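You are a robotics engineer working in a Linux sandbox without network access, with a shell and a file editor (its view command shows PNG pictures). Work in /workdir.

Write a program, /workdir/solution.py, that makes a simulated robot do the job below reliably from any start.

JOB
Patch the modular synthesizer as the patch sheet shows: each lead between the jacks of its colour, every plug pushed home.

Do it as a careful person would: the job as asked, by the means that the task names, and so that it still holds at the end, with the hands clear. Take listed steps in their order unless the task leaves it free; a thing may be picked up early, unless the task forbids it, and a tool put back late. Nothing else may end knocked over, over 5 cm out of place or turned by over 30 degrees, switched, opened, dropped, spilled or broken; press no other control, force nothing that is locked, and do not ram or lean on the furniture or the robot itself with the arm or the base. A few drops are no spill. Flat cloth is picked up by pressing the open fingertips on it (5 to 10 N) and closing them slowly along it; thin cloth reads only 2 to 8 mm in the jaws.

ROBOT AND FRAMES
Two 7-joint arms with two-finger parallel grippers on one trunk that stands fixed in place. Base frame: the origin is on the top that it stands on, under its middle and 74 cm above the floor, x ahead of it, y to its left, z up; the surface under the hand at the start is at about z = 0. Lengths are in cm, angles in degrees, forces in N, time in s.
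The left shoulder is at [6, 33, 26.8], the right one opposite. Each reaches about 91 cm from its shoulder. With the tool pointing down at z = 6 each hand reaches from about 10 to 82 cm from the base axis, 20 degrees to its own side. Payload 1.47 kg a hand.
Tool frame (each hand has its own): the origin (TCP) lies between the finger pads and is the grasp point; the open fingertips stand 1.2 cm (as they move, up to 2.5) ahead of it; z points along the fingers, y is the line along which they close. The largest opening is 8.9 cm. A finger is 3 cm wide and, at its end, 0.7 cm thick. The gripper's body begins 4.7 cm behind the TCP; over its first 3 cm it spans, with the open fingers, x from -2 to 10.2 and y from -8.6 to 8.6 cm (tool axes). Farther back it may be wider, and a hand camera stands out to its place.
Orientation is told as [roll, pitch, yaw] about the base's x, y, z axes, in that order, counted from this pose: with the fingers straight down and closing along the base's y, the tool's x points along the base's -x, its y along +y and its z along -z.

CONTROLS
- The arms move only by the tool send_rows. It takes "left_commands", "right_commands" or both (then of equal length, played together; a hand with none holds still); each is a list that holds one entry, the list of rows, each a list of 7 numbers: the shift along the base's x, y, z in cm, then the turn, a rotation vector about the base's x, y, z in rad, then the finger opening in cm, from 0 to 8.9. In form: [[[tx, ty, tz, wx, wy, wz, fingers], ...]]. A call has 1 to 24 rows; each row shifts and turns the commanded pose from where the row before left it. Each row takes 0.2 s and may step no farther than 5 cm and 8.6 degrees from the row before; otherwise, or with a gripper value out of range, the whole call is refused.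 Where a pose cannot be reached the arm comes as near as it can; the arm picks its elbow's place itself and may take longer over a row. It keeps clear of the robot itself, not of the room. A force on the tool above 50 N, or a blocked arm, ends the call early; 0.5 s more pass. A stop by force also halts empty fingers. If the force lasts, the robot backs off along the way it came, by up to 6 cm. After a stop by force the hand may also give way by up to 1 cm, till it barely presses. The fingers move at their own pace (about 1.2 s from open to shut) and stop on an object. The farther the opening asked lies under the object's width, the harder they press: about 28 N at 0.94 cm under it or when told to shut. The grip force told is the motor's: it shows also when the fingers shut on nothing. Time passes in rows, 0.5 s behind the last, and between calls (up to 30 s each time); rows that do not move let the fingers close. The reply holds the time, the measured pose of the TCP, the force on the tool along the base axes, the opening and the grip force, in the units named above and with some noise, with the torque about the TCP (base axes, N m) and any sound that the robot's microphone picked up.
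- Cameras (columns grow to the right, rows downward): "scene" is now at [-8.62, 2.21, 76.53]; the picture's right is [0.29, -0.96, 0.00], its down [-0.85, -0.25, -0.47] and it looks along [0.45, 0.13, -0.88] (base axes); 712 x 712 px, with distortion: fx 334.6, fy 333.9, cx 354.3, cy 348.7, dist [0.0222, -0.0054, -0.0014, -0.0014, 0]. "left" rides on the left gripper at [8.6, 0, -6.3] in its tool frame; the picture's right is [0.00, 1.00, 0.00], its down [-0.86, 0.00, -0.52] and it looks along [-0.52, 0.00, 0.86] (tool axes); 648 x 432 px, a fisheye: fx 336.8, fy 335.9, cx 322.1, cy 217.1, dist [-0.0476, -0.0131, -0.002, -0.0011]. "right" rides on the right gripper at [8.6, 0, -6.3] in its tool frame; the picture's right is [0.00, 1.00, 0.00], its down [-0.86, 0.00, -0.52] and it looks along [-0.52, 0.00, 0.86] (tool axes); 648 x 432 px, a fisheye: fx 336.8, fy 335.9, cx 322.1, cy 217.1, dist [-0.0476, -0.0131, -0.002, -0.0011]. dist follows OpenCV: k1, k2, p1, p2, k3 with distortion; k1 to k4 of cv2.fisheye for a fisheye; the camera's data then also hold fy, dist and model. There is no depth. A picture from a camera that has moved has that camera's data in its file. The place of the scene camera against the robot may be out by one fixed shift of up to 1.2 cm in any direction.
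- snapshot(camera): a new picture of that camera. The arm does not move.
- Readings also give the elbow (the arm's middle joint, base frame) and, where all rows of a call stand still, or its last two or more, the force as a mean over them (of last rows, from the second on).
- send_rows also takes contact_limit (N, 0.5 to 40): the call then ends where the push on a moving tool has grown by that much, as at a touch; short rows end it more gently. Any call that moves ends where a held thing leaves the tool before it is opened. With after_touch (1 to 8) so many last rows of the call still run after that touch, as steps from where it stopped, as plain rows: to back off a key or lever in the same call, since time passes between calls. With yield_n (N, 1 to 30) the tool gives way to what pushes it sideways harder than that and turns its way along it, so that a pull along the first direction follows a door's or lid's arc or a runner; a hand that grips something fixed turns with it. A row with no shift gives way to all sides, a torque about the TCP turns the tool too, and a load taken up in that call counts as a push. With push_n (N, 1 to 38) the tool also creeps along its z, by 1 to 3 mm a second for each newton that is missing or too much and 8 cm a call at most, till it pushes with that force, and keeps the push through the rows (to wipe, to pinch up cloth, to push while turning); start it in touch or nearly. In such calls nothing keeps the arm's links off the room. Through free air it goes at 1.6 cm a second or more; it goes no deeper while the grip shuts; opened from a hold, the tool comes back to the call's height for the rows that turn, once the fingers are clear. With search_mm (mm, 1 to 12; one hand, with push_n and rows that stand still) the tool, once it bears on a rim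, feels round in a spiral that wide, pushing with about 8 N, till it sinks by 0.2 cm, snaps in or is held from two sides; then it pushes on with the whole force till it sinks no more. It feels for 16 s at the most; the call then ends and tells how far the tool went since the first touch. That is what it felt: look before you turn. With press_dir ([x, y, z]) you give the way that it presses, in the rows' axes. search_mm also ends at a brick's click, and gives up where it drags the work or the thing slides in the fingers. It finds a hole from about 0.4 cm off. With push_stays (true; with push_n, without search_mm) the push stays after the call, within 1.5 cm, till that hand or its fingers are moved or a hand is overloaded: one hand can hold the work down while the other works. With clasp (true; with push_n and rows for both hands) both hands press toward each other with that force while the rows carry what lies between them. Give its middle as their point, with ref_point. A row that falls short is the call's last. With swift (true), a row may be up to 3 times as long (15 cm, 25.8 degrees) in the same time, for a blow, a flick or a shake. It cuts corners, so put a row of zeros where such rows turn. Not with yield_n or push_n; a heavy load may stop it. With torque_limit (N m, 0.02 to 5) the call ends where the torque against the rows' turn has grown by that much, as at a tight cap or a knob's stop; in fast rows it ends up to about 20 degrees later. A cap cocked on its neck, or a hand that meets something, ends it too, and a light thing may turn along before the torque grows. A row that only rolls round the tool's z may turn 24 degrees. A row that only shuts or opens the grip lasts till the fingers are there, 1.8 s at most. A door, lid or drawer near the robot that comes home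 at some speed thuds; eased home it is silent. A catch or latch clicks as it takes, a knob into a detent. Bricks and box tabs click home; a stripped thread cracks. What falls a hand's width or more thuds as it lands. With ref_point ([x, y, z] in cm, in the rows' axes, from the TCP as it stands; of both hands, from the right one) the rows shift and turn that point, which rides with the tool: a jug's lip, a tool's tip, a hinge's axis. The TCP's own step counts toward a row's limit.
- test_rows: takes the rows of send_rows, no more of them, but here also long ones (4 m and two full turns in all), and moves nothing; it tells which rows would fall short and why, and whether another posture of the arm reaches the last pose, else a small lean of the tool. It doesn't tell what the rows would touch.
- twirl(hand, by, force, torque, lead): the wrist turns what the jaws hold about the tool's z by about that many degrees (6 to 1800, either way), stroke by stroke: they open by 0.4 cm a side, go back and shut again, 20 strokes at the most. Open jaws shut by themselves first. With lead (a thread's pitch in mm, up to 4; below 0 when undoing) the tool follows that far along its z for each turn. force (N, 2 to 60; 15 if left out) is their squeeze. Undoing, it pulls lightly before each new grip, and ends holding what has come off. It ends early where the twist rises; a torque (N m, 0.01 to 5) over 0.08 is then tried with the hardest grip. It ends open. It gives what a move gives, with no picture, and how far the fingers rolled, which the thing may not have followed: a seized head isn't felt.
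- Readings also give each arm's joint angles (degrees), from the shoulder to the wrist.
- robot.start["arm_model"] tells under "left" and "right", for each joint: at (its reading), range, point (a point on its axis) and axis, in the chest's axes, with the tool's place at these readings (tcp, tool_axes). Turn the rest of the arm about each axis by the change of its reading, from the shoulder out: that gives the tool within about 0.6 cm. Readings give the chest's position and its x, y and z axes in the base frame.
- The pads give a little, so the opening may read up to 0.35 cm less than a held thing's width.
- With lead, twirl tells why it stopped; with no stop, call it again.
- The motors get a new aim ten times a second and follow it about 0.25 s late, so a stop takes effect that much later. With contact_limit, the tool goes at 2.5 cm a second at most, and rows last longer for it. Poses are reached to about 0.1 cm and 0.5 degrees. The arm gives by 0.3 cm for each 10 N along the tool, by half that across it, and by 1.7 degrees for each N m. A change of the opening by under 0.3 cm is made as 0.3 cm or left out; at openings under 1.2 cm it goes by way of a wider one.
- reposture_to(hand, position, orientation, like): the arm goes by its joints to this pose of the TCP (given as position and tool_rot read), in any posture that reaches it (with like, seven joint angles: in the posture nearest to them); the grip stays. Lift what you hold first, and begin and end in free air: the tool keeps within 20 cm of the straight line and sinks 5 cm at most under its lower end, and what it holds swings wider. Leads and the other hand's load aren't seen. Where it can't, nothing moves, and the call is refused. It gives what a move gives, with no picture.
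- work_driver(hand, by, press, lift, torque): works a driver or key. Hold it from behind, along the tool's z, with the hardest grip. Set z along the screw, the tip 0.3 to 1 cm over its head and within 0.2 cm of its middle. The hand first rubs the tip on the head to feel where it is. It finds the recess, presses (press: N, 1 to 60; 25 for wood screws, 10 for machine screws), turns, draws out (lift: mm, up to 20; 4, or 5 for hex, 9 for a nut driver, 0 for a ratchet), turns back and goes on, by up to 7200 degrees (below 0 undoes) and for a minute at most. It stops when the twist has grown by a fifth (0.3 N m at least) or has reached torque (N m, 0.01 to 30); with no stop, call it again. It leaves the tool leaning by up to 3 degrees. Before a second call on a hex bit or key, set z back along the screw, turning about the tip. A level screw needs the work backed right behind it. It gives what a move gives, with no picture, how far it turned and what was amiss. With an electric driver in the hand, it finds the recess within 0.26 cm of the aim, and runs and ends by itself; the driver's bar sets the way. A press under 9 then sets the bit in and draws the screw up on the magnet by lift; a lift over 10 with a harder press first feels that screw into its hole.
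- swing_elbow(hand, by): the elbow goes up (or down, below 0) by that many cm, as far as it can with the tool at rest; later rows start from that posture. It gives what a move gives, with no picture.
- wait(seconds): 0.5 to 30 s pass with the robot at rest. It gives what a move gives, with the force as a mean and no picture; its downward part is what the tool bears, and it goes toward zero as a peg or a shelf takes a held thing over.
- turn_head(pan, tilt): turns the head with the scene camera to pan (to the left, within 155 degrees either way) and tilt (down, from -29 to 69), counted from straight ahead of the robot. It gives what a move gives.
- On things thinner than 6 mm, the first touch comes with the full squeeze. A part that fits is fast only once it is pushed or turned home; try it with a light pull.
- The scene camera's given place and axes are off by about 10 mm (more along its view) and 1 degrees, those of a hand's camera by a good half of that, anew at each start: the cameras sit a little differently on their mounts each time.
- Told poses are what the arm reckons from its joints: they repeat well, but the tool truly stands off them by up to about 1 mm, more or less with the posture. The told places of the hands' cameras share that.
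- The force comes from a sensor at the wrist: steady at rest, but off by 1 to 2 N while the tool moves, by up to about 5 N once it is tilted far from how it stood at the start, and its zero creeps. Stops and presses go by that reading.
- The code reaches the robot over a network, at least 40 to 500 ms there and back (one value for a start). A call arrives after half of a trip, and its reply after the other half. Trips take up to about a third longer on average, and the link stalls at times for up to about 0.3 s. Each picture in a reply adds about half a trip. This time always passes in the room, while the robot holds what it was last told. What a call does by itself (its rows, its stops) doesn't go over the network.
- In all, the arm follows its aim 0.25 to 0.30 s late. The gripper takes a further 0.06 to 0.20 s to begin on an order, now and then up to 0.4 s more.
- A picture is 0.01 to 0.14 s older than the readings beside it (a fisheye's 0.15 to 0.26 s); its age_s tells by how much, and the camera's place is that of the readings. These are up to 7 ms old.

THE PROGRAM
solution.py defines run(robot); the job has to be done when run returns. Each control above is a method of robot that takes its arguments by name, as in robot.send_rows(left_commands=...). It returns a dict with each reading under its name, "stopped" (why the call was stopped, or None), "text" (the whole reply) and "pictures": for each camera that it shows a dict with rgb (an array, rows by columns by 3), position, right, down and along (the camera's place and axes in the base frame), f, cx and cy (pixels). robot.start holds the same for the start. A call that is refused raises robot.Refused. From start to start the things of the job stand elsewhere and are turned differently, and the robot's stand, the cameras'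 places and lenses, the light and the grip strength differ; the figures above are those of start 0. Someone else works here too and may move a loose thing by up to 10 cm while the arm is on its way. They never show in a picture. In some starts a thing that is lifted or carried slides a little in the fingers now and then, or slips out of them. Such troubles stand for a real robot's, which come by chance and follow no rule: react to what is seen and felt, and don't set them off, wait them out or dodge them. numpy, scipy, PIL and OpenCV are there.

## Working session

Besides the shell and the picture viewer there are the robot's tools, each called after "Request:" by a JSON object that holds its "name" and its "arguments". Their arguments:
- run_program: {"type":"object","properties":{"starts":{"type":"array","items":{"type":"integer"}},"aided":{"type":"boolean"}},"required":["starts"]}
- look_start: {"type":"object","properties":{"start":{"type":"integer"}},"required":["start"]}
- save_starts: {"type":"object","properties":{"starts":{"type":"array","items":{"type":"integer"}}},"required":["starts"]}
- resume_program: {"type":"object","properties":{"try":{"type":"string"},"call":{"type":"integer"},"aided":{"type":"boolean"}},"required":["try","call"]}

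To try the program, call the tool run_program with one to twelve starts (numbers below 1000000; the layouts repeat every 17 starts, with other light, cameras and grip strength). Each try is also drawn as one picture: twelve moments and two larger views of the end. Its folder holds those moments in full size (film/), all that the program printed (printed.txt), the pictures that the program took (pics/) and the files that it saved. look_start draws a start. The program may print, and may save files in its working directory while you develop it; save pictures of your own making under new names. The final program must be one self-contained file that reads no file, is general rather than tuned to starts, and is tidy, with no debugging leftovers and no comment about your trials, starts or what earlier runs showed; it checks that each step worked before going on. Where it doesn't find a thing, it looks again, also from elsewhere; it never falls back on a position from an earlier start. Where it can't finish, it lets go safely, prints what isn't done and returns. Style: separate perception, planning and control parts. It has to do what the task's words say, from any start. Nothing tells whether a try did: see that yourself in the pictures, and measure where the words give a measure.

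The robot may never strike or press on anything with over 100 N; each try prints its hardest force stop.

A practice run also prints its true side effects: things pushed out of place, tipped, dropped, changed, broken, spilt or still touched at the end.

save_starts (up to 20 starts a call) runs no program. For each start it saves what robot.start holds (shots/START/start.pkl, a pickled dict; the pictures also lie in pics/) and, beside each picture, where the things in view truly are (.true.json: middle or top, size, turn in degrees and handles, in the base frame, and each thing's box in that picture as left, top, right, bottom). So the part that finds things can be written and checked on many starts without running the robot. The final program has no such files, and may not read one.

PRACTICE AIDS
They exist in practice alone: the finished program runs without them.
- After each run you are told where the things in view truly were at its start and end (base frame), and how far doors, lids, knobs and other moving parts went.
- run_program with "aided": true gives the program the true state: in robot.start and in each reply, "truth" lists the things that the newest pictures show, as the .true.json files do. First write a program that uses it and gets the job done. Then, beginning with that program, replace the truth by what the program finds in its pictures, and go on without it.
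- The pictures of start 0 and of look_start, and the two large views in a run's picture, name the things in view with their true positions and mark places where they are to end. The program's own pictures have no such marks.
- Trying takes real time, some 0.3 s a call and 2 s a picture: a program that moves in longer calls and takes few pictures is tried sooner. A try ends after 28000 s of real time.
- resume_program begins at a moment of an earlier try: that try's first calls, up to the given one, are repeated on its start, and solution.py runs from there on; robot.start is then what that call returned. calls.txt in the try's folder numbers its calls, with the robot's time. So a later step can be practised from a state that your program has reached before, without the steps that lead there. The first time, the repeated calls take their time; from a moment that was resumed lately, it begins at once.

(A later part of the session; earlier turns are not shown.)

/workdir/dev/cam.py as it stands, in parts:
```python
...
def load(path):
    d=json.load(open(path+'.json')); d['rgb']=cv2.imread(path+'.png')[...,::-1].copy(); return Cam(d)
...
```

```bash
cd /workdir && sed -n 300,600p src/c_plan.py
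```

```text
def slanted(slant):
    cos, sin, _ = heading(slant)
    return np.array([sin, 0.0, cos])


def standoff(grip):
    """How far the barrel's front stands ahead of the fingers."""
    return min((grip.front - corner) @ grip.way for corner in (HEEL, TOE))


def is_usable(grip):
    """Whether a plug that is held so can be plugged in."""
    return (15.0 < grip.slant < 42.0 and 0.0 < standoff(grip) < 1.7
            and (grip.front - HEEL) @ slanted(grip.slant + 90.0) > 0.2)


def upright_grip(slant=32.0):
    """The grip on a plug that hangs or stands, with its cable clear of the gripper's body."""
    way, start = slanted(slant), np.array([-0.2, 0.0, TOE[2]])
    return Plug(start + way * ((TOE - start) @ way + 0.6), way)


def lying_grip(slant):
    """The grip on a lying plug when the lower corner of the fingertips is just off the ground."""
    corner, up = (HEEL, slanted(slant + 90.0)) if slant > 0 else (TOE, slanted(slant - 90.0))
    return Plug(corner + np.interp(abs(slant), (30.0, 90.0), (2.1, 2.8)) * slanted(slant) + 0.43 * up, slanted(slant))


def lean_along(plug, yaw):
    return np.degrees(np.arctan2(-plug.way @ heading(yaw), -plug.way[2]))


def grasp_pose(plug, grip, yaw):
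    """The pose at a yaw in which a plug lies in the fingers as the grip tells."""
    return pose_with(grip.front, plug.squeezed(heading(yaw + 90.0)).front, yaw, lean_along(plug, yaw) - grip.slant)


def pick_pose(plug, grip):
    return grasp_pose(plug, grip, bearing(-plug.way * np.sign(grip.slant)))


def over_jack(grip, place, height, lean):
    """The pose with the held plug upright, its tip so high over a place, and the hand leaning that way."""
    return pose_with(grip.tip, place + height * UP, 180.0 + lean, -grip.slant)


def backed(pose, distance):
    return shifted(pose, -distance * tool_axes(pose)[:, 2])


def viewing(mount, target, yaw, pitch, distance):
    """The pose in which a hand camera sees the target a little above its picture's middle."""
    return pose_with(mount.place + distance * unit(mount.axes[2] - 0.15 * mount.axes[1]), target, yaw, pitch)


def waiting(hand, panel):
    """Where an empty hand is out of the other's way, and ready to take a hanging plug."""
    return np.array([34.0, panel.middle[1] + (12.0 if hand == "left" else -55.0), 32.0, 180.0 + 45.0 * SIDE[hand], -15.0])


def viewpoints(plug, yaw):
    """Two poses from which a hanging plug shows before it is taken at this yaw."""
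    pose = grasp_pose(plug, upright_grip(), yaw)
    return [shifted(pose, tool_axes(pose) @ offset) for offset in ([2.8, 5.0, -8.8], [1.6, -5.0, -6.9])]


def search_offsets(yaw):
    """Places round a jack to try the pin at, reaching farthest where the grip is known least."""
    cells = [(0.17 * (along + 0.5 * (across % 2)), 0.15 * across) for along in range(-4, 5) for across in range(-1, 2)]
    cells.sort(key=lambda cell: np.hypot(cell[0], 3.6 * cell[1]))
    return [along * heading(yaw) + across * heading(yaw + 90.0) for along, across in cells[:17]]


# ---- Plans for the steps of the job -----------------------------------------

def chosen(plans, failures):
    """One of the plans, another one after each failure; None if there is none."""
    plans = list(itertools.islice(plans, failures + 1))
    return plans[failures % len(plans)] if plans else None


def lead_order(patch):
    """The colours so ordered that no plug stands behind a jack, where the hand is, when that is filled."""
    def blocked(order):
        turn_of = {jack: place for place, colour in enumerate(order) for jack in patch[colour]}
        return sum(turn_of[column, 0] < turn_of.get((column, 1), -1) for column, row in turn_of if row == 0)

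    return min(itertools.permutations(sorted(patch)), key=blocked)


def pick_plans(planner, state, plugs, panel):
    """Ways to pick up one of the plugs, those with a usable grip first: (hand, plug, grip, approach).

    The wrist only comes low beyond the plug, where the table is free."""
    for slant, plug in itertools.product((30.0, 36.0, 40.0, 90.0, -90.0, 65.0), plugs):
        if 0.0 < slant < 60.0 and abs(bearing(-plug.way)) > 25.0:
            continue
        grip = lying_grip(slant)
        for hand in sorted(HANDS, key=lambda hand: SIDE[hand] * (panel.middle[1] - plug.front[1])):
            ready, pose = changed(state, hand, opening=PICK_OPENING), pick_pose(plug, grip)
            approach = planner.fits(ready[hand], pose) and planner.approach(
                ready, hand, shifted(pose, PICK_HEIGHT * UP),
                lambda after: planner.trial(after, {hand: [shifted(after[hand].pose, -PICK_HEIGHT * UP)]}))
            if approach:
                yield hand, plug, grip, approach
                break


def straight_hang(grip):
    """How a straight lead's free plug hangs from a hand with this grip, in the axes of the hand's yaw."""
    return Plug([4.0 * np.sign(grip.slant), 0.0, -HANG_DROP], -UP)


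def free_plug(pose, hang):
    return hang.in_base(pose[:3], turn(pose[3]))


def take_yaws(taker, plug):
    """The yaws at which a hand can get a hanging plug square between its fingers, from under its cable."""
    return [yaw for yaw in 180.0 + SIDE[taker] * TAKE_LEANS
            if -52.0 < lean_along(plug, yaw) < 12.0 and abs(plug.way @ heading(yaw + 90.0)) < 0.15]


def lifting_ways(now, goal):
    """Ways that first lift a lead clear of the table and then take it to the goal."""
    for height, ahead, turned in itertools.product((HANG_HEIGHT, 36.0), (30.0, 37.0), (0.5, 0.8, 0.2)):
        yield [np.r_[max(now[0], ahead), now[1], height, now[3] + turned * (goal[3] - now[3]), 0.0], goal]
    lifted = np.r_[now[:2], max(now[2], 26.0), now[3], now[4] / 2]
    for turned in (0.0, 1.0):
        yield [lifted, np.r_[goal[0] + 4.0, goal[1], 36.0, now[3] + turned * (goal[3] - now[3]), 0.0], goal]


def hang_plans(planner, state, holder, panel, hang):
    """Ways to hold a lead up beside the synthesizer so that the other hand can see and take its free plug."""
    taker = OTHER[holder]
    for (ahead, aside), yaw in itertools.product(HANG_SPOTS, HANG_YAWS):
        goal = planner.wound(state, holder, np.array([ahead, panel.middle[1] - aside, HANG_HEIGHT, yaw, 0.0]))
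        plug = free_plug(goal, hang)
        if not (take_yaws(taker, plug) and planner.promising(state, {holder: goal})):
            continue
        for way in lifting_ways(state[holder].pose, goal):
            after = planner.trial(state, {holder: way}, 1.0)
            if after:
                if sighting_plan(planner, after, taker, plug):
                    yield way
                break


def hanging_cable(room, plug):
    return room.having("cable", plug.behind(BARREL) + 10.0 * UP, np.eye(3), [0.8, 0.8, 14.0])


def reach_for(planner, state, taker, plug, yaw):
    """The way that brings the open fingers round a hanging plug at a yaw, or None."""
    grip, step = upright_grip(np.clip(33.0 + lean_along(plug, yaw), 33.0, 39.0)), 4.5 * heading(yaw)
    found = planner.route(
        state, {taker: shifted(grasp_pose(plug, grip, yaw), -step)},
        lambda after: planner.trial(after, {taker: [shifted(after[taker].pose, step)]}, 0.5, ["cable"]))
    return found and found[0][taker] + [shifted(found[1][taker].pose, step)]


def sighting_plan(planner, state, taker, plug):
    """The yaw at which a hanging plug can be seen and then taken, and the approach to the first look; or None."""
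    state = changed(state, taker, opening=TAKE_OPENING)
    with hanging_cable(planner.room, plug):
        for yaw in take_yaws(taker, plug):
            first, second = viewpoints(plug, yaw)
            approach = planner.approach(state, taker, first, lambda seeing: planner.route(
                seeing, {taker: second}, lambda after: reach_for(planner, after, taker, plug, yaw)))
            if approach:
                return yaw, approach
    return None


def take_plan(planner, state, taker, plug, yaw):
    """As reach_for, at the nearest yaw that suits how the plug hangs."""
    with hanging_cable(planner.room, plug):
        yaws = sorted(take_yaws(taker, plug), key=lambda other: abs(other - yaw))
        return next(filter(None, (reach_for(planner, state, taker, plug, other) for other in yaws)), None)


def insertion_plans(planner, state, hand, place):
    """Ways that bring the held plug over a jack, and the lead's other plug along if that is held too."""
    grip, partner = state[hand].held, OTHER[hand]
    depth = STAGE_HEIGHT + PIN - max(0.0, 0.5 - standoff(grip))

    def goes_home(after):
        home = shifted(after[hand].pose, -depth * UP)
        return planner.trial(changed(after, hand, held=None, opening=RELEASE_OPENING), {hand: [home, backed(home, 5.0)]})

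    released = changed(state, hand, held=None, opening=RELEASE_OPENING)[hand]
    for lean in LEANS:
        goals = [{hand: over_jack(grip, place, STAGE_HEIGHT, SIDE[hand] * lean)}]
        rocked = pose_with(grip.tip, place + (STAGE_HEIGHT - depth + 0.4) * UP, goals[0][hand][3], -grip.slant - ROCK)
        if not (planner.fits(released, shifted(goals[0][hand], -depth * UP)) and planner.fits(released, rocked)):
            continue
        if state[partner].held:
            goals = [{**goals[0], partner: over_jack(state[partner].held, place + 17.0 * heading(SIDE[partner] * way),
                                                     10.0, SIDE[partner] * outward)}
                     for way, outward in ((90.0, 30.0), (90.0, 50.0), (110.0, 65.0), (70.0, 15.0))]
        found = next(filter(None, (planner.route(state, each, goes_home) for each in goals)), None)
        if found:
            yield found[0]


def unplug_plan(planner, state, hand, jack, place):
    """The pose in which to grip a plug that is home, and the approach to it; or None."""
    state = changed(state, hand, opening=RELEASE_OPENING)
    for lean in LEANS:
        pose = grasp_pose(Plug(place, -UP), upright_grip(), 180.0 + SIDE[hand] * lean)
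        approach = planner.fits(state[hand], pose, [jack]) and planner.approach(
            state, hand, backed(pose, 7.0),
            lambda after: planner.trial(after, {hand: [backed(after[hand].pose, -7.0)]}, without=[jack]))
        if approach:
            return pose, approach
    return None


def stand_gap(planner, points):
    """How near the points come to the axis of an arm's stand."""
    return cdist(points[:, :2], [model.points[0, :2] for model in planner.models.values()]).min()


def drawing_arc(cable, station, panel):
    """Places that take a point of a cable over the line between its tails and behind it, with some slack left."""
    span, along = np.linalg.norm(cable[-1] - cable[0]), unit(cable[-1] - cable[0])
    near, far = station - 4.0, CABLE - station - 4.0
    aside = max(0.0, (span ** 2 + near ** 2 - far ** 2) / (2 * span))
    back = np.cross(UP, along) * np.sign(np.cross(UP, along) @ heading(panel.yaw))
    return [cable[0] + aside * along + np.sqrt(max(near ** 2 - aside ** 2, 0.0)) * (cos * back + sin * UP)
            for cos, sin, _ in map(heading, (110.0, 70.0, 30.0))]


def met_by_fingers(points, radius, pose, opening):
    """Whether any of the balls gets between the fingers, and whether any gets under them, on their way to a pose."""
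    along, across, ahead = ((points - pose[:3]) @ tool_axes(pose)).T
    outside, beyond = np.maximum(np.abs(along) - TOE[0], ahead - TOE[2]), np.abs(across) - opening / 2
    return np.any((outside < 0.0) & (beyond < 0.0)), np.any((outside < radius + 0.1) & (np.abs(beyond - 0.45) < 0.6 + radius))


def pinches(cable, others):
    """Ways to set the fingers over a cable: (cable from its nearer end, station, grip, pose, opening).

    Those come first that are far along the cable, hold it deep and meet no other cable."""
    def dense(*cables):
        return np.vstack([part for each in cables for part in (each, (each[1:] + each[:-1]) / 2)])

    own, rest, found = dense(cable), dense(*others, cable[:0]), []
    plugs = np.array([each[end] + rise * UP for each in (cable, *others) for end in (0, -1) for rise in range(-3, 2)])
    for grip, askew, pitch, opening, cable, station in itertools.product(
            CABLE_GRIPS, (0.0, -25.0, 25.0), (-25.0, -10.0, -40.0), (3.2, 2.2), (cable, cable[::-1]), range(7, 15)):
        way = unit(cable[station + 2] - cable[station - 2])
        pose = pose_with(grip, cable[station], bearing(way) + askew, pitch)
        if not (abs(way @ tool_axes(pose)[:, 2]) > 0.85 or met_by_fingers(own, 0.25, pose, opening)[1]
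                or any(met_by_fingers(plugs, BARREL_R, pose, opening))):
            cost = np.dot(met_by_fingers(rest, 0.25, pose, opening), (7.0, 1.5)) + 3.0 * grip[2] - min(station, 13)
            found.append((cost, (cable, station, grip, pose, opening)))
    return [pinch for _, pinch in sorted(found, key=lambda item: item[0])]


def drawing_plans(planner, state, cable, others, panel):
    """Ways to draw a cable back from the arm's stand: (hand, opening, way to it, poses from the grip on)."""
    for (cable, station, grip, pose, opening), hand in itertools.product(pinches(cable, others), HANDS):
        swing = wrapped(bearing(cable[-1] - cable[0]) - pose[3])
        arc = list(zip([cable[station], *drawing_arc(cable, station, panel)], (0.0, 0.4, 0.7, 1.0)))

        def pull(yaw):
            return [pose_with(grip, point, yaw + swing * share, pose[4]) for point, share in arc]

        def can_pull(after):
            poses = pull(after[hand].pose[3])
            return planner.trial(after, {hand: poses + [backed(poses[-1], 13.0)]})

        ready = changed(state, hand, opening=opening)
        found = (stand_gap(planner, pose[None]) > 10.3 and all(planner.fits(ready[hand], each) for each in pull(pose[3]))
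                 and planner.promising(ready, {hand: pose}) and planner.route(ready, {hand: backed(pose, 7.0)}, can_pull))
        if found:
            yield hand, opening, found[0][hand], pull(found[1][hand].pose[3])


def widest_opening(planner, state, hand):
    """How far a hand has room to open where it is."""
    joints = {each: state[each].joints for each in HANDS}
    return next((opening for opening in (7.0, 5.5, 4.0)
                 if planner.clearances(changed(state, hand, opening=opening), joints, [hand]).min() > 0.0), 2.2)
```

```bash
cd /workdir && sed -n 1,330p src/e_job.py
```

```text
class Scout:
    """Takes the cameras to where the things show, and keeps what is known of them."""

    REST = {"left": (22.0, 72.0, 40.0, -45.0, 0.0), "right": (30.0, -28.0, 40.0, -90.0, 0.0)}
    OVERVIEWS = [("right", (30.0, -2.0, 38.0, 0.0, 15.0)), ("right", (32.0, 14.0, 40.0, 0.0, 15.0)),
                 ("left", (32.0, 40.0, 40.0, -90.0, 0.0)), ("right", (34.0, 5.0, 42.0, -90.0, 0.0))]
    # Yaw, pitch and distance of the views of the jacks that a camera is calibrated by.
    CALIBRATION = {"right": [(0.0, 28.0, 23.0), (-90.0, 5.0, 20.0), (-180.0, -28.0, 19.0), (-215.0, 0.0, 20.0)],
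                   "left": [(-40.0, 30.0, 23.0), (-100.0, -15.0, 20.0), (-180.0, -28.0, 19.0), (-150.0, -5.0, 22.0)]}
    # Where to look for a lead: the hand, the place behind and left of the panel's middle, and the yaw.
    SEARCHES = [("right", -1.0, -30.0, 0.0), ("left", -1.0, 30.0, 0.0), ("right", 2.0, -8.0, 0.0),
                ("left", 2.0, 10.0, -60.0), ("right", 12.0, -28.0, 0.0), ("right", -8.0, -14.0, -160.0),
                ("right", 3.0, -50.0, -60.0), ("left", 12.0, 25.0, -40.0), ("right", 15.0, -5.0, -90.0)]

    # Where to look at the patched panel from: the place left of its middle, the yaw and the pitch.
    INSPECTIONS = [(6.0, -95.0, -15.0), (3.0, -150.0, 0.0), (6.0, -150.0, -32.0), (0.0, -205.0, -25.0)]

    def __init__(self, arms):
        self.arms, self.room = arms, arms.planner.room
        self.panel, self.sheet, self.seated = None, None, {}
        self.last_seen, self.searched = {}, []

    def rest(self, hand):
        pose = np.array(self.REST[hand])
        if self.arms.held[hand] is None and np.linalg.norm(self.arms.pose(hand)[:3] - pose[:3]) > 3.0:
            self.arms.bring(hand, pose)

    def view_from(self, hand, pose):
        """What an empty hand's camera shows from a pose, or None if it cannot get there."""
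        if self.arms.held[hand]:
            return None
        if not self.arms.bring(hand, np.array(pose)):
            self.rest(OTHER[hand])
            if not self.arms.bring(hand, np.array(pose)):
                return None
        self.arms.wait(0.5)
        return self.arms.look(hand)

    def place_synth(self, panel):
        self.panel = panel
        self.room.put_synth(panel, self.seated)

    def fitted_to(self, views, panel, mount=None, least=3):
        fitted = fit_panel(views, panel, mount, [jack for jack in JACKS if jack not in self.seated], least)
        return fitted if fitted and modules_agree(views[0], fitted[0]) else None

    def find_synth(self):
        for hand, pose in self.OVERVIEWS:
            self.rest(OTHER[hand])
            view = self.view_from(hand, pose)
            rough = view and find_panel(view)
            if rough:
                return self.place_synth(rough)
        raise Mishap("the synthesizer was not found")

    def follow_panel(self, views):
        """Finds the panel anew by its pattern; tells if it still stands about where it stood."""
        found = refind_panel(views, self.panel)
        if found is None:
            raise Mishap("the panel does not show")
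        moved = found.shift_from(self.panel) > 0.6
        if moved:
            self.place_synth(found)
        return not moved

    def confirm_panel(self, view):
        """Corrects the panel's pose from a close view; tells if it still stands about where it stood."""
        fitted = self.fitted_to([view], self.panel) or self.fitted_to([view], self.panel, least=1)
        if fitted:
            self.place_synth(fitted[0])
        return bool(fitted) or self.follow_panel([view])

    def sheet_views(self):
        for left, yaw in ((-14.0, 0.0), (-24.0, 10.0), (-6.0, -15.0)):
            yield self.view_from("right", np.r_[28.0, self.panel.middle[1] + left, 36.0, yaw, -30.0])
        self.rest("right")
        yield self.arms.look("scene")

    def read_sheet(self):
        for view in filter(None, self.sheet_views()):
            self.sheet = find_sheet(view, self.panel)
            patch = self.sheet and read_patch(view, self.sheet)
            if patch:
                self.room.put_sheet(self.sheet)
                return patch
        raise Mishap("the patch sheet could not be read")

    def calibration_views(self, hand):
        arms, views = self.arms, []
        targets = [self.panel.point(back, aside * SIDE[hand]) for back, aside in ((0.5, 8.0), (2.0, 12.0), (4.0, 15.0))]
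        for angles in self.CALIBRATION[hand]:
            with contextlib.suppress(Mishap):
                if any(arms.go(**{hand: viewing(arms.mounts[hand], target, *angles)}) for target in targets):
                    views.append(arms.look(hand))
        return views

    def calibrate(self, hand):
        """Learns the place and the colour cast of a hand's camera from the jacks, seen from several sides."""
        arms = self.arms
        views = self.calibration_views(hand)
        first = self.fitted_to(views[:1], self.panel) if views else None
        rough = Panel(np.r_[first[0].middle[:2], PANEL_HEIGHT], first[0].yaw) if first else self.panel
        fitted = len(views) >= 3 and self.fitted_to(views, rough, arms.mounts[hand])
        if not fitted or abs(fitted[0].middle[2] - PANEL_HEIGHT) > 0.35:
            raise Mishap(f"the {hand} camera could not be calibrated")
        self.place_synth(fitted[0])
        arms.mounts[hand], arms.gains[hand] = fitted[1], arms.gains[hand] * neutral_gain(views, fitted[0])

    def survey(self):
        """Finds the synthesizer, gets the cameras ready and gives the patch that the sheet shows."""
        self.room.put("near", [45.0, 20.0, 0.0], np.eye(3), [27.0, 90.0, 14.0])
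        self.room.put("far", [75.0, 20.0, 0.0], np.eye(3), [32.0, 90.0, 28.0])
        self.find_synth()
        patch = self.read_sheet()
        del self.room.boxes["near"], self.room.boxes["far"]
        self.calibrate("right")
        self.arms.bring("right", self.search_pose(self.SEARCHES[0]))
        self.calibrate("left")
        return patch

    def search_pose(self, search):
        hand, back, left, yaw = search
        return viewing(self.arms.mounts[hand], self.panel.point(back, left, -4.0), yaw, 35.0, 29.0)

    def looks_at_lead(self, colour):
        """From each fresh look that shows a lead, its lying plugs: the one nearer the middle of its group first."""
        def distance(search):
            if colour not in self.last_seen:
                return self.searched.count(search)
            return np.linalg.norm((self.panel.point(*search[1:3]) - self.last_seen[colour]) * [0.3, 1.0, 0.0])

        for search in sorted(self.SEARCHES, key=distance):
            view = self.view_from(search[0], self.search_pose(search))
            if view is None:
                continue
            self.searched.append(search)
            seen = {each: find_lying(view, each, self.panel.point(*search[1:3]), 22.0, self.panel, self.sheet)
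                    for each in COLOURS if each not in self.seated.values()}
            self.last_seen.update({each: plugs[0].front for each, plugs in seen.items() if plugs})
            if seen[colour]:
                middle = self.panel.point(0.0, 31.0 * np.sign(self.last_seen[colour][1] - self.panel.middle[1]))
                yield sorted(seen[colour], key=lambda plug: abs(plug.front[1] - middle[1]))

    def inspect(self, patch):
        """Looks the panel over and notes jacks that are empty again. Gives the cables, and which show clearly."""
        self.rest("right")
        panel, mount = self.panel, self.arms.mounts["left"]
        with self.room.having("cables", panel.middle, turn(panel.yaw), [11.0, 18.0, 12.0]):
            views = [self.view_from("left", viewing(mount, panel.point(-1.0, left, 3.0), *angles, 30.0))
                     for left, *angles in self.INSPECTIONS]
        views = list(filter(None, views))
        if len(views) < 3:
            raise Mishap("the panel could not be looked over")
        self.follow_panel(views)
        panel = self.panel
        self.seated = {jack: colour for jack, colour in self.seated.items() if not is_empty(views, panel, jack, colour)}
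        self.place_synth(panel)
        traces = {colour: trace_cable(views, colour, np.array([panel.tail(jack) for jack in jacks]))
                  for colour, jacks in patch.items() if all(jack in self.seated for jack in jacks)}
        return {colour: trace[0] for colour, trace in traces.items()}, [colour for colour in traces if traces[colour][1]]


class Skills:
    """The steps of patching a lead. Each checks its outcome and raises Mishap if that is not as it should be."""

    def __init__(self, arms, scout):
        self.arms, self.scout, self.planner = arms, scout, arms.planner
        self.tries = dict.fromkeys(HANDS, 0)  # how often each hand has gone to a jack with the grip that it has
        self.hangs = {}  # how the other plug hangs from each hand's grip, as far as that is known

    def has_good_grip(self, hand):
        return is_usable(self.arms.held[hand]) and self.tries[hand] < 3

    def check_grip(self, hand, colour, view):
        """Corrects the grip by how the plug shows between the fingers; tells if it shows."""
        grip = self.arms.held[hand]
        ends = barrel_ends(view, colour, grip.in_base(*view.tool_frame))
        if ends is not None:
            self.arms.held[hand] = Plug(grip.behind(ends[0]), grip.way)
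        return ends is not None

    def close_on(self, hand, colour, plug):
        width = self.arms.fingers(hand, 0.0)
        if not 0.25 < width < 1.6:
            self.arms.fingers(hand, TAKE_OPENING)
            raise Mishap(f"the {hand} hand missed the {colour} plug")
        self.arms.held[hand] = plug.in_tool(*self.arms.frame(hand)) if width > 0.9 else lying_grip(90.0)
        self.tries[hand], self.hangs[hand] = 0, straight_hang(self.arms.held[hand])

    # ---- Picking a lead up

    def pick(self, colour, failures):
        arms, panel = self.arms, self.scout.panel
        plan = next(filter(None, (chosen(pick_plans(self.planner, arms.state(), plugs, panel), failures // 2)
                                  for plugs in self.scout.looks_at_lead(colour))), None)
        if plan is None:
            raise Mishap(f"no {colour} plug was found within reach")
        hand, aimed, grip, approach = plan
        arms.approach(hand, PICK_OPENING, approach)
        seen = find_lying(arms.look(hand), colour, aimed.front, 6.0, panel, self.scout.sheet)
        plug = min(seen, key=lambda other: np.linalg.norm(other.front - aimed.front), default=None)
        if plug is None or np.linalg.norm(plug.front - aimed.front) > 1.8 or plug.way @ aimed.way < 0.96:
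            del self.scout.last_seen[colour]
            raise Mishap(f"the {colour} plug is not where it was")
        arms.lead(hand, [shifted(pick_pose(plug, grip), 1.0 * UP)], 1.5, 0, contact_limit=10.0)
        if not arms.touch(hand, -2.2 * UP, 0.2, 3.0):
            raise Mishap(f"nothing was felt under the {colour} plug")
        place, axes = arms.frame(hand)
        ground = min((place + axes @ corner)[2] for corner in (HEEL, TOE))
        arms.nudge(hand, 0.12 * UP)
        self.close_on(hand, colour, Plug(np.r_[plug.front[:2], min(ground + BARREL_R, plug.front[2] + 0.1)], plug.way))
        if not self.check_grip(hand, colour, arms.look(hand)):
            arms.fingers(hand, PICK_OPENING)
            raise Mishap(f"the {colour} plug does not show between the fingers")
        arms.lead(hand, [shifted(arms.pose(hand), 6.0 * UP)], 2.0, 0)

    def unplug(self, hand, colour, jack):
        arms, scout = self.arms, self.scout
        plan = unplug_plan(self.planner, arms.state(), hand, jack, scout.panel.jack(jack))
        if plan is None:
            raise Mishap(f"the {hand} hand cannot get at the {colour} plug")
        arms.approach(hand, RELEASE_OPENING, plan[1])
        if not scout.confirm_panel(arms.look(hand)):
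            raise Mishap("the jacks do not show where they were")
        plug = Plug(scout.panel.jack(jack), -UP)
        arms.lead(hand, [grasp_pose(plug, upright_grip(), plan[0][3])], 1.5)
        del scout.seated[jack]
        scout.place_synth(scout.panel)
        self.close_on(hand, colour, plug)
        arms.lead(hand, [shifted(arms.pose(hand), 6.0 * UP)], 0.6)

    # ---- Taking its other end

    def hang(self, holder, failures):
        """Holds the lead up so that the other hand can get at its free plug."""
        arms, taker, panel = self.arms, OTHER[holder], self.scout.panel
        arms.raise_elbows([taker])
        remedies = (lambda: None, lambda: arms.bring(taker, waiting(taker, panel)), lambda: self.scout.rest(taker),
                    lambda: self.set_upright(holder))
        for remedy in remedies[failures > 0:]:
            remedy()
            way = chosen(hang_plans(self.planner, arms.state(), holder, panel, self.hangs[holder]), failures // 2)
            for pose in way or ():
                arms.follow({holder: [pose]}, still=0, calm=True)
            if way:
                return
        raise Mishap("no place was found to hold the lead up")

    def set_upright(self, hand):
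        """Lifts a held lead and takes the arm out of an awkward posture."""
        pose = self.arms.pose(hand)
        self.arms.go(**{hand: np.r_[pose[:2], max(pose[2], 24.0), pose[3:]]})
        self.arms.swing(hand, np.array([36.0, self.scout.panel.middle[1] - 33.0, 42.0, 180.0, 0.0]))

    def sight(self, taker, colour, plug, yaw):
        """The hanging plug, seen from two sides by turns till it shows at the same place twice."""
        arms, sightings, last, expected = self.arms, [], None, plug
        for count in range(7):
            poses = [viewpoints(Plug(each.front, expected.way), yaw)[count % 2] for each in (plug, expected)]
            if count and not any(arms.go(**{taker: pose}) for pose in poses):
                break
            view = arms.look(taker)
            seen = find_hanging(view, colour, plug)
            if seen is None and not sightings:
                if count:
                    break
                continue
            sightings = sightings[-1:] + [(view, seen)] if seen else []
            now = len(sightings) == 2 and triangulate(sightings, colour)
            if now and last and np.linalg.norm(now.front - last.front) < 0.15:
                return plumbed(now)
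            plug, last = now or last or seen or plug, now
        raise Mishap(f"the free {colour} plug does not show hanging still")

    def take_other_end(self, holder, colour, failures):
        arms, taker = self.arms, OTHER[holder]
        self.hang(holder, failures)
        pose = arms.pose(holder)
        plug = free_plug(pose, self.hangs[holder])
        plan = sighting_plan(self.planner, arms.state(), taker, plug)
        if plan:
            arms.approach(taker, TAKE_OPENING, plan[1])
            plug = self.sight(taker, colour, plug, plan[0])
            self.hangs[holder] = Plug((plug.front - pose[:3]) @ turn(pose[3]), plug.way @ turn(pose[3]))
            plan = take_plan(self.planner, arms.state(), taker, plug, plan[0])
        if plan is None:
            raise Mishap(f"the {taker} hand cannot get at the free {colour} plug")
        arms.follow({taker: plan}, 2.0)
        self.close_on(taker, colour, plug)

    def let_go(self, hand):
        """Lets one of a lead's two held plugs go, so that it hangs from the other hand."""
        arms, keeper = self.arms, OTHER[hand]
        spot = np.array([34.0, self.scout.panel.middle[1] - 33.0, 0.0])
        for height, drop in ((36.0, 0.0), (40.0, 14.0)):
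            arms.go(**{keeper: np.r_[spot + height * UP, 180.0 + 20.0 * SIDE[keeper], 0.0],
                       hand: np.r_[spot + [0.0, 16.0 * SIDE[hand], height - drop], 180.0 + 40.0 * SIDE[hand], -20.0]})
        arms.fingers(hand, 4.5)
        arms.go(**{hand: shifted(arms.pose(hand), [0.0, 10.0 * SIDE[hand], 6.0])})

    def lay_down(self, hand):
        """Lowers a held lead onto the table beside the synthesizer, or as far as it can, and lets it go."""
        arms = self.arms
        pose = np.r_[self.scout.panel.point(2.0, -30.0)[:2], 36.0, 180.0 + 20.0 * SIDE[hand], 0.0]
        if arms.go(**{hand: pose}):
            arms.go(**{hand: shifted(pose, [4.0, -6.0, -29.0])})
        arms.touch(hand, -4.5 * UP, 0.4, 3.0)
        arms.fingers(hand, 4.5)
        arms.go(**{hand: shifted(arms.pose(hand), 15.0 * UP)})

    # ---- Plugging in

    def peck(self, hand, place):
        """Sets the pin down at a place, and gives the height at which it meets something."""
        arms = self.arms
        arms.nudge(hand, place + 0.45 * UP - arms.plug(hand).tip)
        if not arms.touch(hand, -1.5 * UP, 0.16, 6.0):
            raise Mishap("the pin met nothing at the panel")
        return arms.plug(hand).tip[2]

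    def feel_grip(self, hand, place):
        """Touches the flat panel with the pin, and gives the height at which that reads.

        A plug that is off along the camera's line of sight looks the same, but touches sooner or later."""
        arms = self.arms
        arms.nudge(hand, place + 1.0 * UP - arms.plug(hand).tip)
        early, grip = self.peck(hand, place) - place[2], arms.held[hand]
        early -= np.clip(early, -TOUCH_SCATTER, TOUCH_SCATTER)
        sight = unit(grip.front - arms.mounts[hand].place)
        arms.held[hand] = Plug(grip.front + np.clip(early / (sight @ grip.way), -1.5, 1.5) * sight, grip.way)
```

```bash
cd /workdir && sed -n 330,560p src/e_job.py; cat dev/hook.py
```

```text
        arms.held[hand] = Plug(grip.front + np.clip(early / (sight @ grip.way), -1.5, 1.5) * sight, grip.way)
        return arms.plug(hand).tip[2]

    def press(self, hand, forces):
        """Presses the plug down with these forces in turn, or till it snaps in.

        The hand gives way to the side, and rocks the plug if that wedges."""
        arms, force, since = self.arms, np.zeros(3), len(self.arms.sounds)
        zero = arms.reading(hand, "ft_force")
        for wanted in forces:
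            arms.nudge(hand, np.r_[0.02 * force[:2], -np.clip(0.04 * (wanted - force[2]), 0.0, 0.45)])
            if (arms.reading(hand, "ft_force") - zero)[2] > 15.5 and not arms.heard("snap", since):
                arms.rock(hand, arms.plug(hand).behind(-0.9))
            force = arms.reading(hand, "ft_force") - zero
            if arms.heard("snap", since):
                break
        arms.nudge(hand, 0.025 * force[2] * UP)

    def enter(self, hand, place):
        """Tries the pin at the jack and round it till it sinks in."""
        arms, yaw = self.arms, self.arms.pose(hand)[3]
        level = self.feel_grip(hand, place + 0.7 * heading(yaw + 90.0))
        for offset in search_offsets(yaw):
            arms.nudge(hand, 0.5 * UP)
            if 0.06 < level - self.peck(hand, place + offset) < 0.3:
                self.press(hand, (7.0, 8.0, 8.0))
            if level - arms.plug(hand).tip[2] > 0.3:
                return
        raise Mishap("the pin did not find its jack")

    def push_home(self, hand, colour, place, since):
        """Pushes the plug till it is heard to snap in, with a new grip if it does not."""
        arms = self.arms
        for attempt in range(3):
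            if attempt:
                arms.fingers(hand, RELEASE_OPENING)
                plug = Plug(place + 0.5 * UP, -UP)
                pose = grasp_pose(plug, upright_grip(), arms.pose(hand)[3])
                for height in (0.5, 0.0):
                    arms.lead(hand, [shifted(pose, height * UP)], 1.0)
                self.close_on(hand, colour, plug)
            if not arms.heard("snap", since):
                self.press(hand, (13.0, 14.0, 17.0, 18.0, 19.0, 20.0, 22.0, 23.0, 24.0, 25.0))
            if arms.heard("snap", since):
                return
        raise Mishap(f"the {colour} plug did not snap in")

    def withdraw(self, hand, jack):
        arms = self.arms
        arms.fingers(hand, RELEASE_OPENING)
        pose = backed(arms.pose(hand), 5.0)
        poses = [pose, shifted(pose, [2.0, 5.0 * SIDE[hand], 14.0])]
        if arms.held[OTHER[hand]]:
            poses.append(self.planner.wound(arms.state(), hand, waiting(hand, self.scout.panel)))
        while len(poses) > 1 and not self.planner.trial(arms.state(), {hand: poses}, without=[jack]):
            poses.pop()
        arms.follow({hand: poses}, still=0)

    def insert(self, hand, colour, jack):
        arms, scout, since = self.arms, self.scout, len(self.arms.sounds)
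        arms.raise_elbows(each for each in HANDS if arms.held[each])
        ways = chosen(insertion_plans(self.planner, arms.state(), hand, scout.panel.jack(jack)), self.tries[hand])
        self.tries[hand] += 1
        if ways is None:
            raise Mishap(f"the {hand} hand cannot get the {colour} plug to its jack")
        arms.follow(ways)
        view = arms.look(hand)
        if not (self.check_grip(hand, colour, view) and is_usable(arms.held[hand])):
            raise Mishap(f"the {colour} plug does not sit well in the {hand} hand")
        if not scout.confirm_panel(view):
            raise Mishap("the jacks do not show where they were")
        self.enter(hand, scout.panel.jack(jack))
        self.push_home(hand, colour, scout.panel.jack(jack), since)
        scout.seated[jack] = colour
        scout.place_synth(scout.panel)
        self.withdraw(hand, jack)

    # ---- Keeping the cables off the robot

    def drawing_plan(self, colour, cables, tries):
        others = [cable for each, cable in cables.items() if each != colour]
        plans = drawing_plans(self.planner, self.arms.state(), cables[colour], others, self.scout.panel)
        return chosen((plan for plan in plans if self.arms.in_reach(plan[0], plan[2] + plan[3])), 3 * tries)

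    def leave_cable(self, hand, zero):
        """Opens and backs off by feel. While a loop clings, it is given slack and the opening is changed."""
        arms = self.arms
        for wide in (True, False) * 3:
            arms.fingers(hand, widest_opening(self.planner, arms.state(), hand) if wide else RELEASE_OPENING)
            place, axes = arms.frame(hand)
            is_slack = np.linalg.norm(arms.reading(hand, "ft_force") - zero) < 2.5
            if is_slack and not arms.touch(hand, max(27.0 - place[2], 1.0) * unit(UP - axes[:, 2]), 0.9, 2.5):
                return
            arms.touch(hand, 1.2 * unit(arms.reading(hand, "ft_force") - zero + 0.35 * UP), 0.5, 6.0)

    def draw_back(self, colour, plan):
        """Takes a cable that leans toward an arm's stand and lays it back over the panel."""
        arms = self.arms
        hand, arms.opening[hand], way, (grip, *pull) = plan
        arms.follow({hand: way})
        zero = arms.reading(hand, "ft_force")
        try:
            arms.lead(hand, [grip], 2.0, 0)
            if not 0.15 < arms.fingers(hand, 0.0) < 0.6:
                raise Mishap(f"the {hand} hand did not get the {colour} cable by itself")
            arms.lead(hand, pull, 0.8, 0, contact_limit=3.5)
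        finally:
            self.leave_cable(hand, zero)


class Job:
    """Patches lead after lead, choosing each next step by what the hands hold and what is home."""

    STEPS, FAILURES, ROUNDS, DRAWS = 18, 5, 2, 6

    def __init__(self, robot):
        self.planner = Planner(robot.start)
        self.arms = Arms(robot, self.planner)
        self.scout = Scout(self.arms)
        self.skills = Skills(self.arms, self.scout)
        self.patch, self.leaning, self.drawn = {}, [], []

    def succeeds(self, step, *arguments):
        """Does a step; if that fails, tells why and lifts the hands clear of the work."""
        try:
            step(*arguments)
            return True
        except (Mishap, ValueError) as mishap:
            print(f"Mishap: {mishap}")
        for hand in HANDS:
            with contextlib.suppress(Mishap):
                if self.arms.pose(hand)[2] < 14.0:
                    self.arms.lead(hand, [shifted(self.arms.pose(hand), 7.0 * UP)], 1.5)
        return False

    def survey(self):
        self.patch = self.scout.survey()

    def holding(self):
        return [hand for hand in HANDS if self.arms.held[hand]]

    def empty_jacks(self, colour):
        """From the right to the left, the nearer row first."""
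        return sorted((jack for jack in self.patch[colour] if jack not in self.scout.seated), reverse=True)

    def unpatched(self):
        return [colour for colour in lead_order(self.patch) if self.empty_jacks(colour)]

    def filled_jacks(self, colour):
        return [jack for jack in self.patch[colour] if jack in self.scout.seated]

    def step(self, colour, failures):
        holding, empty, home = self.holding(), self.empty_jacks(colour), self.filled_jacks(colour)
        good = [hand for hand in holding if self.skills.has_good_grip(hand)]
        if len(good) == len(empty):
            self.skills.insert(good[-1], colour, empty[0])
        elif len(holding) == 2:
            self.skills.let_go(next(hand for hand in holding if hand not in good))
        elif home:
            self.skills.unplug(OTHER[holding[0]] if holding else HANDS[1 - failures % 2], colour, home[0])
        elif holding:
            self.skills.take_other_end(holding[0], colour, failures)
        else:
            self.skills.pick(colour, failures)

    def empty_hands(self):
        if len(self.holding()) == 2:
            self.succeeds(self.skills.let_go, "left")
        for hand in self.holding():
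            if not self.succeeds(self.skills.lay_down, hand):
                self.succeeds(self.arms.fingers, hand, 4.5)

    def tether(self, colour):
        """Tells the planner of a plug that is home while the lead's other plug is not."""
        home = self.filled_jacks(colour)
        self.planner.anchor = self.scout.panel.tail(home[0]) if len(home) == 1 else None

    def patch_lead(self, colour):
        failures = 0
        self.tether(colour)
        for _ in range(self.STEPS):
            if not self.empty_jacks(colour) or failures == self.FAILURES:
                break
            holding = self.holding()
            failures = 0 if self.succeeds(self.step, colour, failures) else failures + 1
            if holding:
                self.scout.last_seen[colour] = self.arms.pose(holding[0])[:3]
            self.tether(colour)
        self.empty_hands()
        self.planner.anchor = None

    def look_over(self):
        """Checks the plugs, and lays back the cables that lean toward the robot, the uppermost first."""
        for remaining in range(self.DRAWS, -1, -1):
            cables, clear = self.scout.inspect(self.patch)
            self.leaning = [colour for colour in lead_order(self.patch)[::-1]
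                            if colour in clear and stand_gap(self.planner, cables[colour]) < STAND_GAP]
            for colour in sorted(self.leaning, key=self.drawn.count) if remaining else ():
                plan = self.skills.drawing_plan(colour, cables, self.drawn.count(colour))
                if plan:
                    self.succeeds(self.skills.draw_back, colour, plan)
                    self.drawn.append(colour)
                    break
            else:
                return

    def do(self):
        if any(self.succeeds(self.survey) for _ in range(3)):
            for _ in range(self.ROUNDS):
                for colour in self.unpatched():
                    self.patch_lead(colour)
                if self.succeeds(self.look_over) and not self.unpatched():
                    break
        for hand in HANDS:
            self.succeeds(self.scout.rest, hand)
        if not self.patch:
            print("Not done: no lead is patched.")
        for colour in self.unpatched():
            print(f"Not done: the {colour} lead is not patched.")
        for colour in self.leaning:
            print(f"Not done: the {colour} cable may still touch the robot's stand.")


def run(robot):
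    Job(robot).do()


# ---- development only: log every call and the program's own estimates
import pickle as _pk, time as _tm, traceback as _tb, functools as _ft
np.set_printoptions(precision=2, suppress=True, linewidth=200)
class _Logged:
    def __init__(s, robot):
        s._r = robot; s.Refused = robot.Refused; s.start = robot.start; s.log = []; s.truth = robot.start.get('truth')
        s._add('start', {}, robot.start); s.t = robot.start.get('t', 0); s.n = 0; s.notes = []
    def _add(s, name, kw, rep):
        d = dict(rep)
        if 'pictures' in d: d['pictures'] = {c: {k: v for k, v in p.items() if k != 'rgb'} for c, p in d['pictures'].items()}
        s.log.append((name, kw, d))
    def __getattr__(s, name):
        f = getattr(s._r, name)
        def call(**kw):
            s.n += 1
            try: rep = f(**kw)
            except s.Refused as e:
                s.log.append((name, kw, {'refused': str(e)})); raise
            s._add(name, kw, rep); s.t = rep.get('t', s.t)
            if rep.get('truth') is not None: s.truth = rep['truth']
            return rep
        return call
def _plain(x):
    if isinstance(x, Plug): return ('Plug', x.front, x.way)
    if isinstance(x, Panel): return ('Panel', x.middle, x.yaw)
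    if isinstance(x, Sheet): return ('Sheet', x.foot, x.yaw)
    if isinstance(x, Mount): return ('Mount', x.place, x.axes)
    if isinstance(x, (list, tuple)): return type(x)(_plain(y) for y in x)
    if isinstance(x, dict): return {k: _plain(v) for k, v in x.items()}
    if x is None or isinstance(x, (str, int, float, np.ndarray, np.generic)): return x
    return type(x).__name__
_A = []
def _traced(name, f):
    @_ft.wraps(f)
    def g(*a, **k):
        if a and isinstance(a[0], (Scout, Skills)) and not _A: _A.append(a[0].arms)
        note = dict(name=name, args=_plain(a), n0=_R.n, t0=_R.t); _R.notes.append(note)
        try: out = f(*a, **k); note['out'] = _plain(out); return out
        except Exception as e: note['error'] = repr(e); raise
        finally:
            note.update(n1=_R.n, t1=_R.t)
            if _A: note.update(held=_plain(_A[0].held), mounts=_plain(_A[0].mounts), gains=dict(_A[0].gains))
    return g
for _c in (Scout, Skills):
    for _n, _f in list(vars(_c).items()):
        if callable(_f) and not _n.startswith('_') and not isinstance(_f, staticmethod): setattr(_c, _n, _traced(_n, _f))
for _n in ('find_lying', 'find_hanging', 'triangulate', 'barrel_ends', 'modules_agree', 'stands_in', 'fit_panel', 'find_sheet', 'find_panel'):
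    if _n in globals(): globals()[_n] = _traced(_n, globals()[_n])
_run = run
def run(robot):
    global _R
    _R = _Logged(robot)
    try: _run(_R)
    finally:
        _pk.dump(_R.log, open('log.pkl', 'wb')); _pk.dump(_R.notes, open('notes.pkl', 'wb')); print('cpu', round(_tm.process_time(), 1), 't', _R.t)
```

```bash
cd /workdir && cat > tmp/ends.py <<'E'
import pickle,glob,sys,numpy as np
rows=[]
for r in sorted(glob.glob('runs/038*')+glob.glob('runs/039*')+glob.glob('runs/04[01]*')):
    try: notes=pickle.load(open(r+'/notes.pkl','rb'))
    except Exception as e: continue
    ctx=None
    for n in notes:
        if n['name'] in('pick','insert'): ctx=n['name']
        if n['name']=='barrel_ends':
            o=n.get('out')
            rows.append((r,ctx,n['args'][1],n['n0'],o))
import collections
for ctx in('pick','insert'):
    v=np.array([o for r,c,col,n,o in rows if c==ctx and o])
    d=v[:,0]-v[:,1]
    print(ctx,len(v),'none',sum(1 for r,c,col,n,o in rows if c==ctx and not o),'front',np.percentile(v[:,0],[0,5,50,95,100]).round(2),'diff',np.percentile(d,[0,1,5,50,95,99,100]).round(2))
for r,c,col,n,o in rows:
    if o and (abs(o[0]-o[1])>0.3 or abs(o[0])>0.45): print(r,c,col,n,np.round(o,2))
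E
python tmp/ends.py; cat dev/faults2.py
```

```text
pick 159 none 0 front [-0.76 -0.04  0.04  0.1   0.14] diff [-0.5  -0.5  -0.5  -0.22  0.14  0.5   0.5 ]
insert 310 none 0 front [-0.6  -0.06  0.02  0.06  0.58] diff [-0.5  -0.5  -0.32  0.08  0.16  0.22  0.48]
runs/038_start103 pick purple 35 [0.1  0.56]
runs/038_start103 insert purple 66 [0.   0.32]
runs/038_start103 pick blue 92 [0.04 0.44]
runs/038_start103 pick red 201 [0.04 0.54]
runs/038_start104 pick blue 90 [0.08 0.58]
runs/038_start107 pick purple 34 [0.  0.4]
runs/038_start107 pick blue 89 [0.02 0.32]
runs/038_start107 pick yellow 146 [0.   0.44]
runs/038_start108 insert purple 73 [0.06 0.38]
runs/038_start108 pick blue 98 [0.04 0.54]
runs/038_start108 pick red 215 [0.08 0.4 ]
runs/038_start108 insert green 285 [0.02 0.42]
runs/038_start115 pick purple 34 [0.14 0.52]
runs/038_start115 pick green 256 [0.04 0.42]
runs/038_start86 pick purple 35 [0.1 0.6]
runs/038_start87 pick purple 35 [0.06 0.44]
runs/038_start87 pick red 195 [0.08 0.58]
runs/038_start87 pick green 253 [0.04 0.54]
runs/038_start89 insert purple 64 [0.06 0.56]
runs/038_start89 pick blue 90 [0.04 0.38]
runs/038_start89 insert blue 120 [0.02 0.46]
runs/038_start89 pick red 198 [0.02 0.52]
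runs/038_start89 pick green 250 [0.  0.4]
runs/038_start90 pick purple 35 [0.1  0.56]
runs/038_start90 insert purple 65 [0.06 0.36]
runs/038_start90 pick blue 91 [0.  0.5]
runs/038_start90 pick red 211 [0.   0.46]
runs/038_start90 pick green 268 [-0.04  0.46]
runs/038_start91 insert purple 50 [-0.04  0.38]
runs/038_start91 insert purple 67 [0.   0.32]
runs/038_start91 pick blue 93 [0.02 0.36]
runs/038_start91 insert blue 106 [0.08 0.58]
runs/038_start91 insert yellow 176 [-0.02  0.46]
runs/038_start91 insert green 267 [0.04 0.42]
runs/038_start98 pick purple 34 [0.04 0.42]
runs/038_start98 pick blue 90 [0.02 0.52]
runs/039_start119 pick purple 34 [0.06 0.48]
runs/039_start119 pick blue 89 [0.04 0.54]
runs/039_start119 pick red 196 [0.04 0.54]
runs/039_start119 pick green 248 [0.06 0.44]
runs/039_start122 pick purple 34 [0.04 0.38]
runs/039_start122 pick blue 88 [0.04 0.42]
runs/039_start122 pick red 200 [0.04 0.54]
runs/039_start125 pick purple 34 [0.12 0.58]
runs/039_start125 pick blue 91 [0.02 0.5 ]
runs/039_start125 insert blue 121 [0.  0.5]
runs/039_start125 pick green 259 [0.06 0.38]
runs/039_start126 insert purple 64 [0.02 0.46]
runs/039_start126 pick blue 88 [0.04 0.42]
runs/039_start127 insert purple 65 [-0.02  0.34]
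runs/039_start127 pick yellow 147 [0.04 0.52]
runs/039_start127 pick red 199 [0.04 0.36]
runs/039_start128 pick purple 34 [0.08 0.5 ]
runs/039_start128 pick blue 91 [0.02 0.48]
runs/039_start128 pick red 199 [0.04 0.42]
runs/039_start128 pick green 254 [0.04 0.46]
runs/039_start129 pick purple 34 [0.08 0.58]
runs/039_start129 pick blue 90 [0.04 0.54]
runs/039_start129 pick green 278 [0.06 0.56]
runs/039_start130 insert purple 66 [0.02 0.52]
runs/039_start130 pick blue 93 [0.   0.46]
runs/039_start130 pick green 271 [0.04 0.5 ]
runs/039_start133 pick purple 34 [0.06 0.44]
runs/039_start133 pick blue 90 [0.04 0.42]
runs/039_start134 pick yellow 144 [0.02 0.52]
runs/039_start135 pick purple 34 [0.04 0.42]
runs/039_start135 pick blue 87 [-0.02  0.48]
runs/039_start135 pick red 193 [0.   0.44]
runs/040_start136 pick purple 34 [0.04 0.42]
runs/040_start136 insert purple 79 [0.06 0.5 ]
runs/040_start137 pick red 99 [-0.02  0.48]
runs/040_start138 pick red 93 [0.   0.44]
runs/040_start139 pick red 38 [0.04 0.52]
runs/040_start139 pick red 54 [-0.72 -1.22]
runs/040_start140 pick blue 34 [0.04 0.54]
runs/040_start141 pick green 52 [-0.7  -0.62]
runs/040_start142 pick purple 34 [0.1  0.58]
runs/040_start142 pick blue 85 [-0.02  0.46]
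runs/040_start142 insert blue 115 [0.02 0.34]
runs/040_start142 insert blue 162 [0.06 0.42]
runs/040_start147 pick blue 34 [0.06 0.44]
runs/041_start144 pick yellow 55 [-0.76 -1.26]
runs/041_start148 pick red 37 [0.02 0.52]
runs/041_start148 pick red 56 [-0.66 -1.16]
runs/041_start149 pick red 52 [-0.64 -1.14]
runs/041_start150 pick green 35 [0.06 0.36]
runs/041_start151 pick red 37 [0.02 0.32]
runs/041_start152 pick red 37 [0.04 0.54]
runs/041_start153 pick blue 34 [0.04 0.54]
runs/041_start153 pick blue 48 [0.   0.46]
runs/041_start153 insert blue 274 [-0.6 -0.1]
runs/041_start153 insert blue 331 [0.58 0.1 ]
runs/041_start154 pick red 57 [-0.56 -1.06]
runs/041_start156 pick blue 34 [0.06 0.36]
runs/041_start156 pick blue 63 [-0.62 -1.12]
runs/041_start157 pick blue 34 [0.06 0.38]
runs/041_start157 insert blue 91 [0.02 0.42]


# ---- development only: my own deliberate faults, to exercise the recovery steps
_KINDS = ['lift', 'second', 'badgrip', 'hung', 'carry_a', 'slide', 'carry_b', 'panel']
_F = dict(plan={}, armed=None)
def _drop(arms, hand):
    print('  [injected drop]', hand, arms.pose(hand), 'call', _R.n)
    arms.robot.send_rows(**{hand + '_commands': [[[0, 0, 0, 0, 0, 0, 3.0]]]})
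    rep = arms.robot.send_rows(**{hand + '_commands': [[[0, 0, 0, 0, 0, 0, 0.0]]]})
    print('  [width after]', rep[hand + '_gripper_width'])
    return arms.note(rep)
_send = Arms.send
def _faulty_send(self, rows, **options):
    a = _F['armed']
    n = len(next(iter(rows.values())))
    if a and n >= 5 and self.held[a[0]]:
        _F['armed'] = None
        k = max(1, int(a[1] * n))
        for h in rows: self.yaw[h] = self.pose(h)[3]
        _send(self, {h: r[:k] for h, r in rows.items()}, **options)
        for h in rows: self.yaw[h] += np.degrees(sum(r[5] for r in rows[h][:k]))
        _drop(self, a[0])
        return 'injected'
    return _send(self, rows, **options)
Arms.send = _faulty_send
def _due(colour, *kinds):
    k = _F['plan'].get(colour)
    if k in kinds:
        print('  [inject]', colour, k, 'call', _R.n); del _F['plan'][colour]; return k
_toe, _sight, _insert = Skills.take_other_end, Skills.sight, Skills.insert
def _f_toe(self, holder, colour, failures):
    if _due(colour, 'lift'): _F['armed'] = (holder, _rng.uniform(0.35, 0.9))
    _toe(self, holder, colour, failures)
    if _due(colour, 'badgrip'): self.tries[HANDS[_rng.integers(2)]] = 3
def _f_sight(self, taker, colour, plug, yaw):
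    if _due(colour, 'hung'): _drop(self.arms, OTHER[taker])
    return _sight(self, taker, colour, plug, yaw)
def _f_insert(self, hand, colour, jack):
    both = all(self.arms.held.values())
    if both and _due(colour, 'carry_a'): _F['armed'] = (hand, _rng.uniform(0.4, 0.95))
    if both and _due(colour, 'carry_b'): _F['armed'] = (OTHER[hand], _rng.uniform(0.4, 0.95))
    if not both and _due(colour, 'second'): _F['armed'] = (hand, _rng.uniform(0.3, 0.9))
    if both and _due(colour, 'slide'):
        g = self.arms.held[hand]; mid = g.behind(1.8); way = slanted(g.slant + _rng.choice([-6.0, 6.0]))
        self.arms.held[hand] = Plug(mid + (1.8 + _rng.choice([-0.3, 0.3])) * way, way)
    if both and _due(colour, 'panel'):
        p = self.scout.panel; self.scout.place_synth(Panel(p.middle + 3.0 * heading(_rng.uniform(0, 360)), p.yaw + _rng.choice([-5.0, 5.0])))
    return _insert(self, hand, colour, jack)
Skills.take_other_end, Skills.sight, Skills.insert = _f_toe, _f_sight, _f_insert
_run2 = run
_DROPS = ['lift', 'lift', 'hung', 'lift', 'hung', 'lift', 'carry_a', 'panel']
def _do(self):
    self.succeeds(self.survey)
    order = self.unpatched(); k = _rng.integers(len(order))
    kind = _DROPS[_rng.integers(len(_DROPS))]
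    todo = order[max(0, k - 1):k + 1] if kind == 'second' else [order[k]]
    _F['plan'][order[k]] = kind
    print('faults', _F['plan'], 'leads', todo)
    self.STEPS = 14
    for colour in todo: self.patch_lead(colour)
    for hand in HANDS: self.succeeds(self.scout.rest, hand)
    print('RESULT', {c: not self.empty_jacks(c) for c in todo})
Job.do = _do
def run(robot):
    global _rng
    _rng = np.random.default_rng(int(robot.start['pictures']['scene']['rgb'].sum()) % 100000)
    _run2(robot)
```

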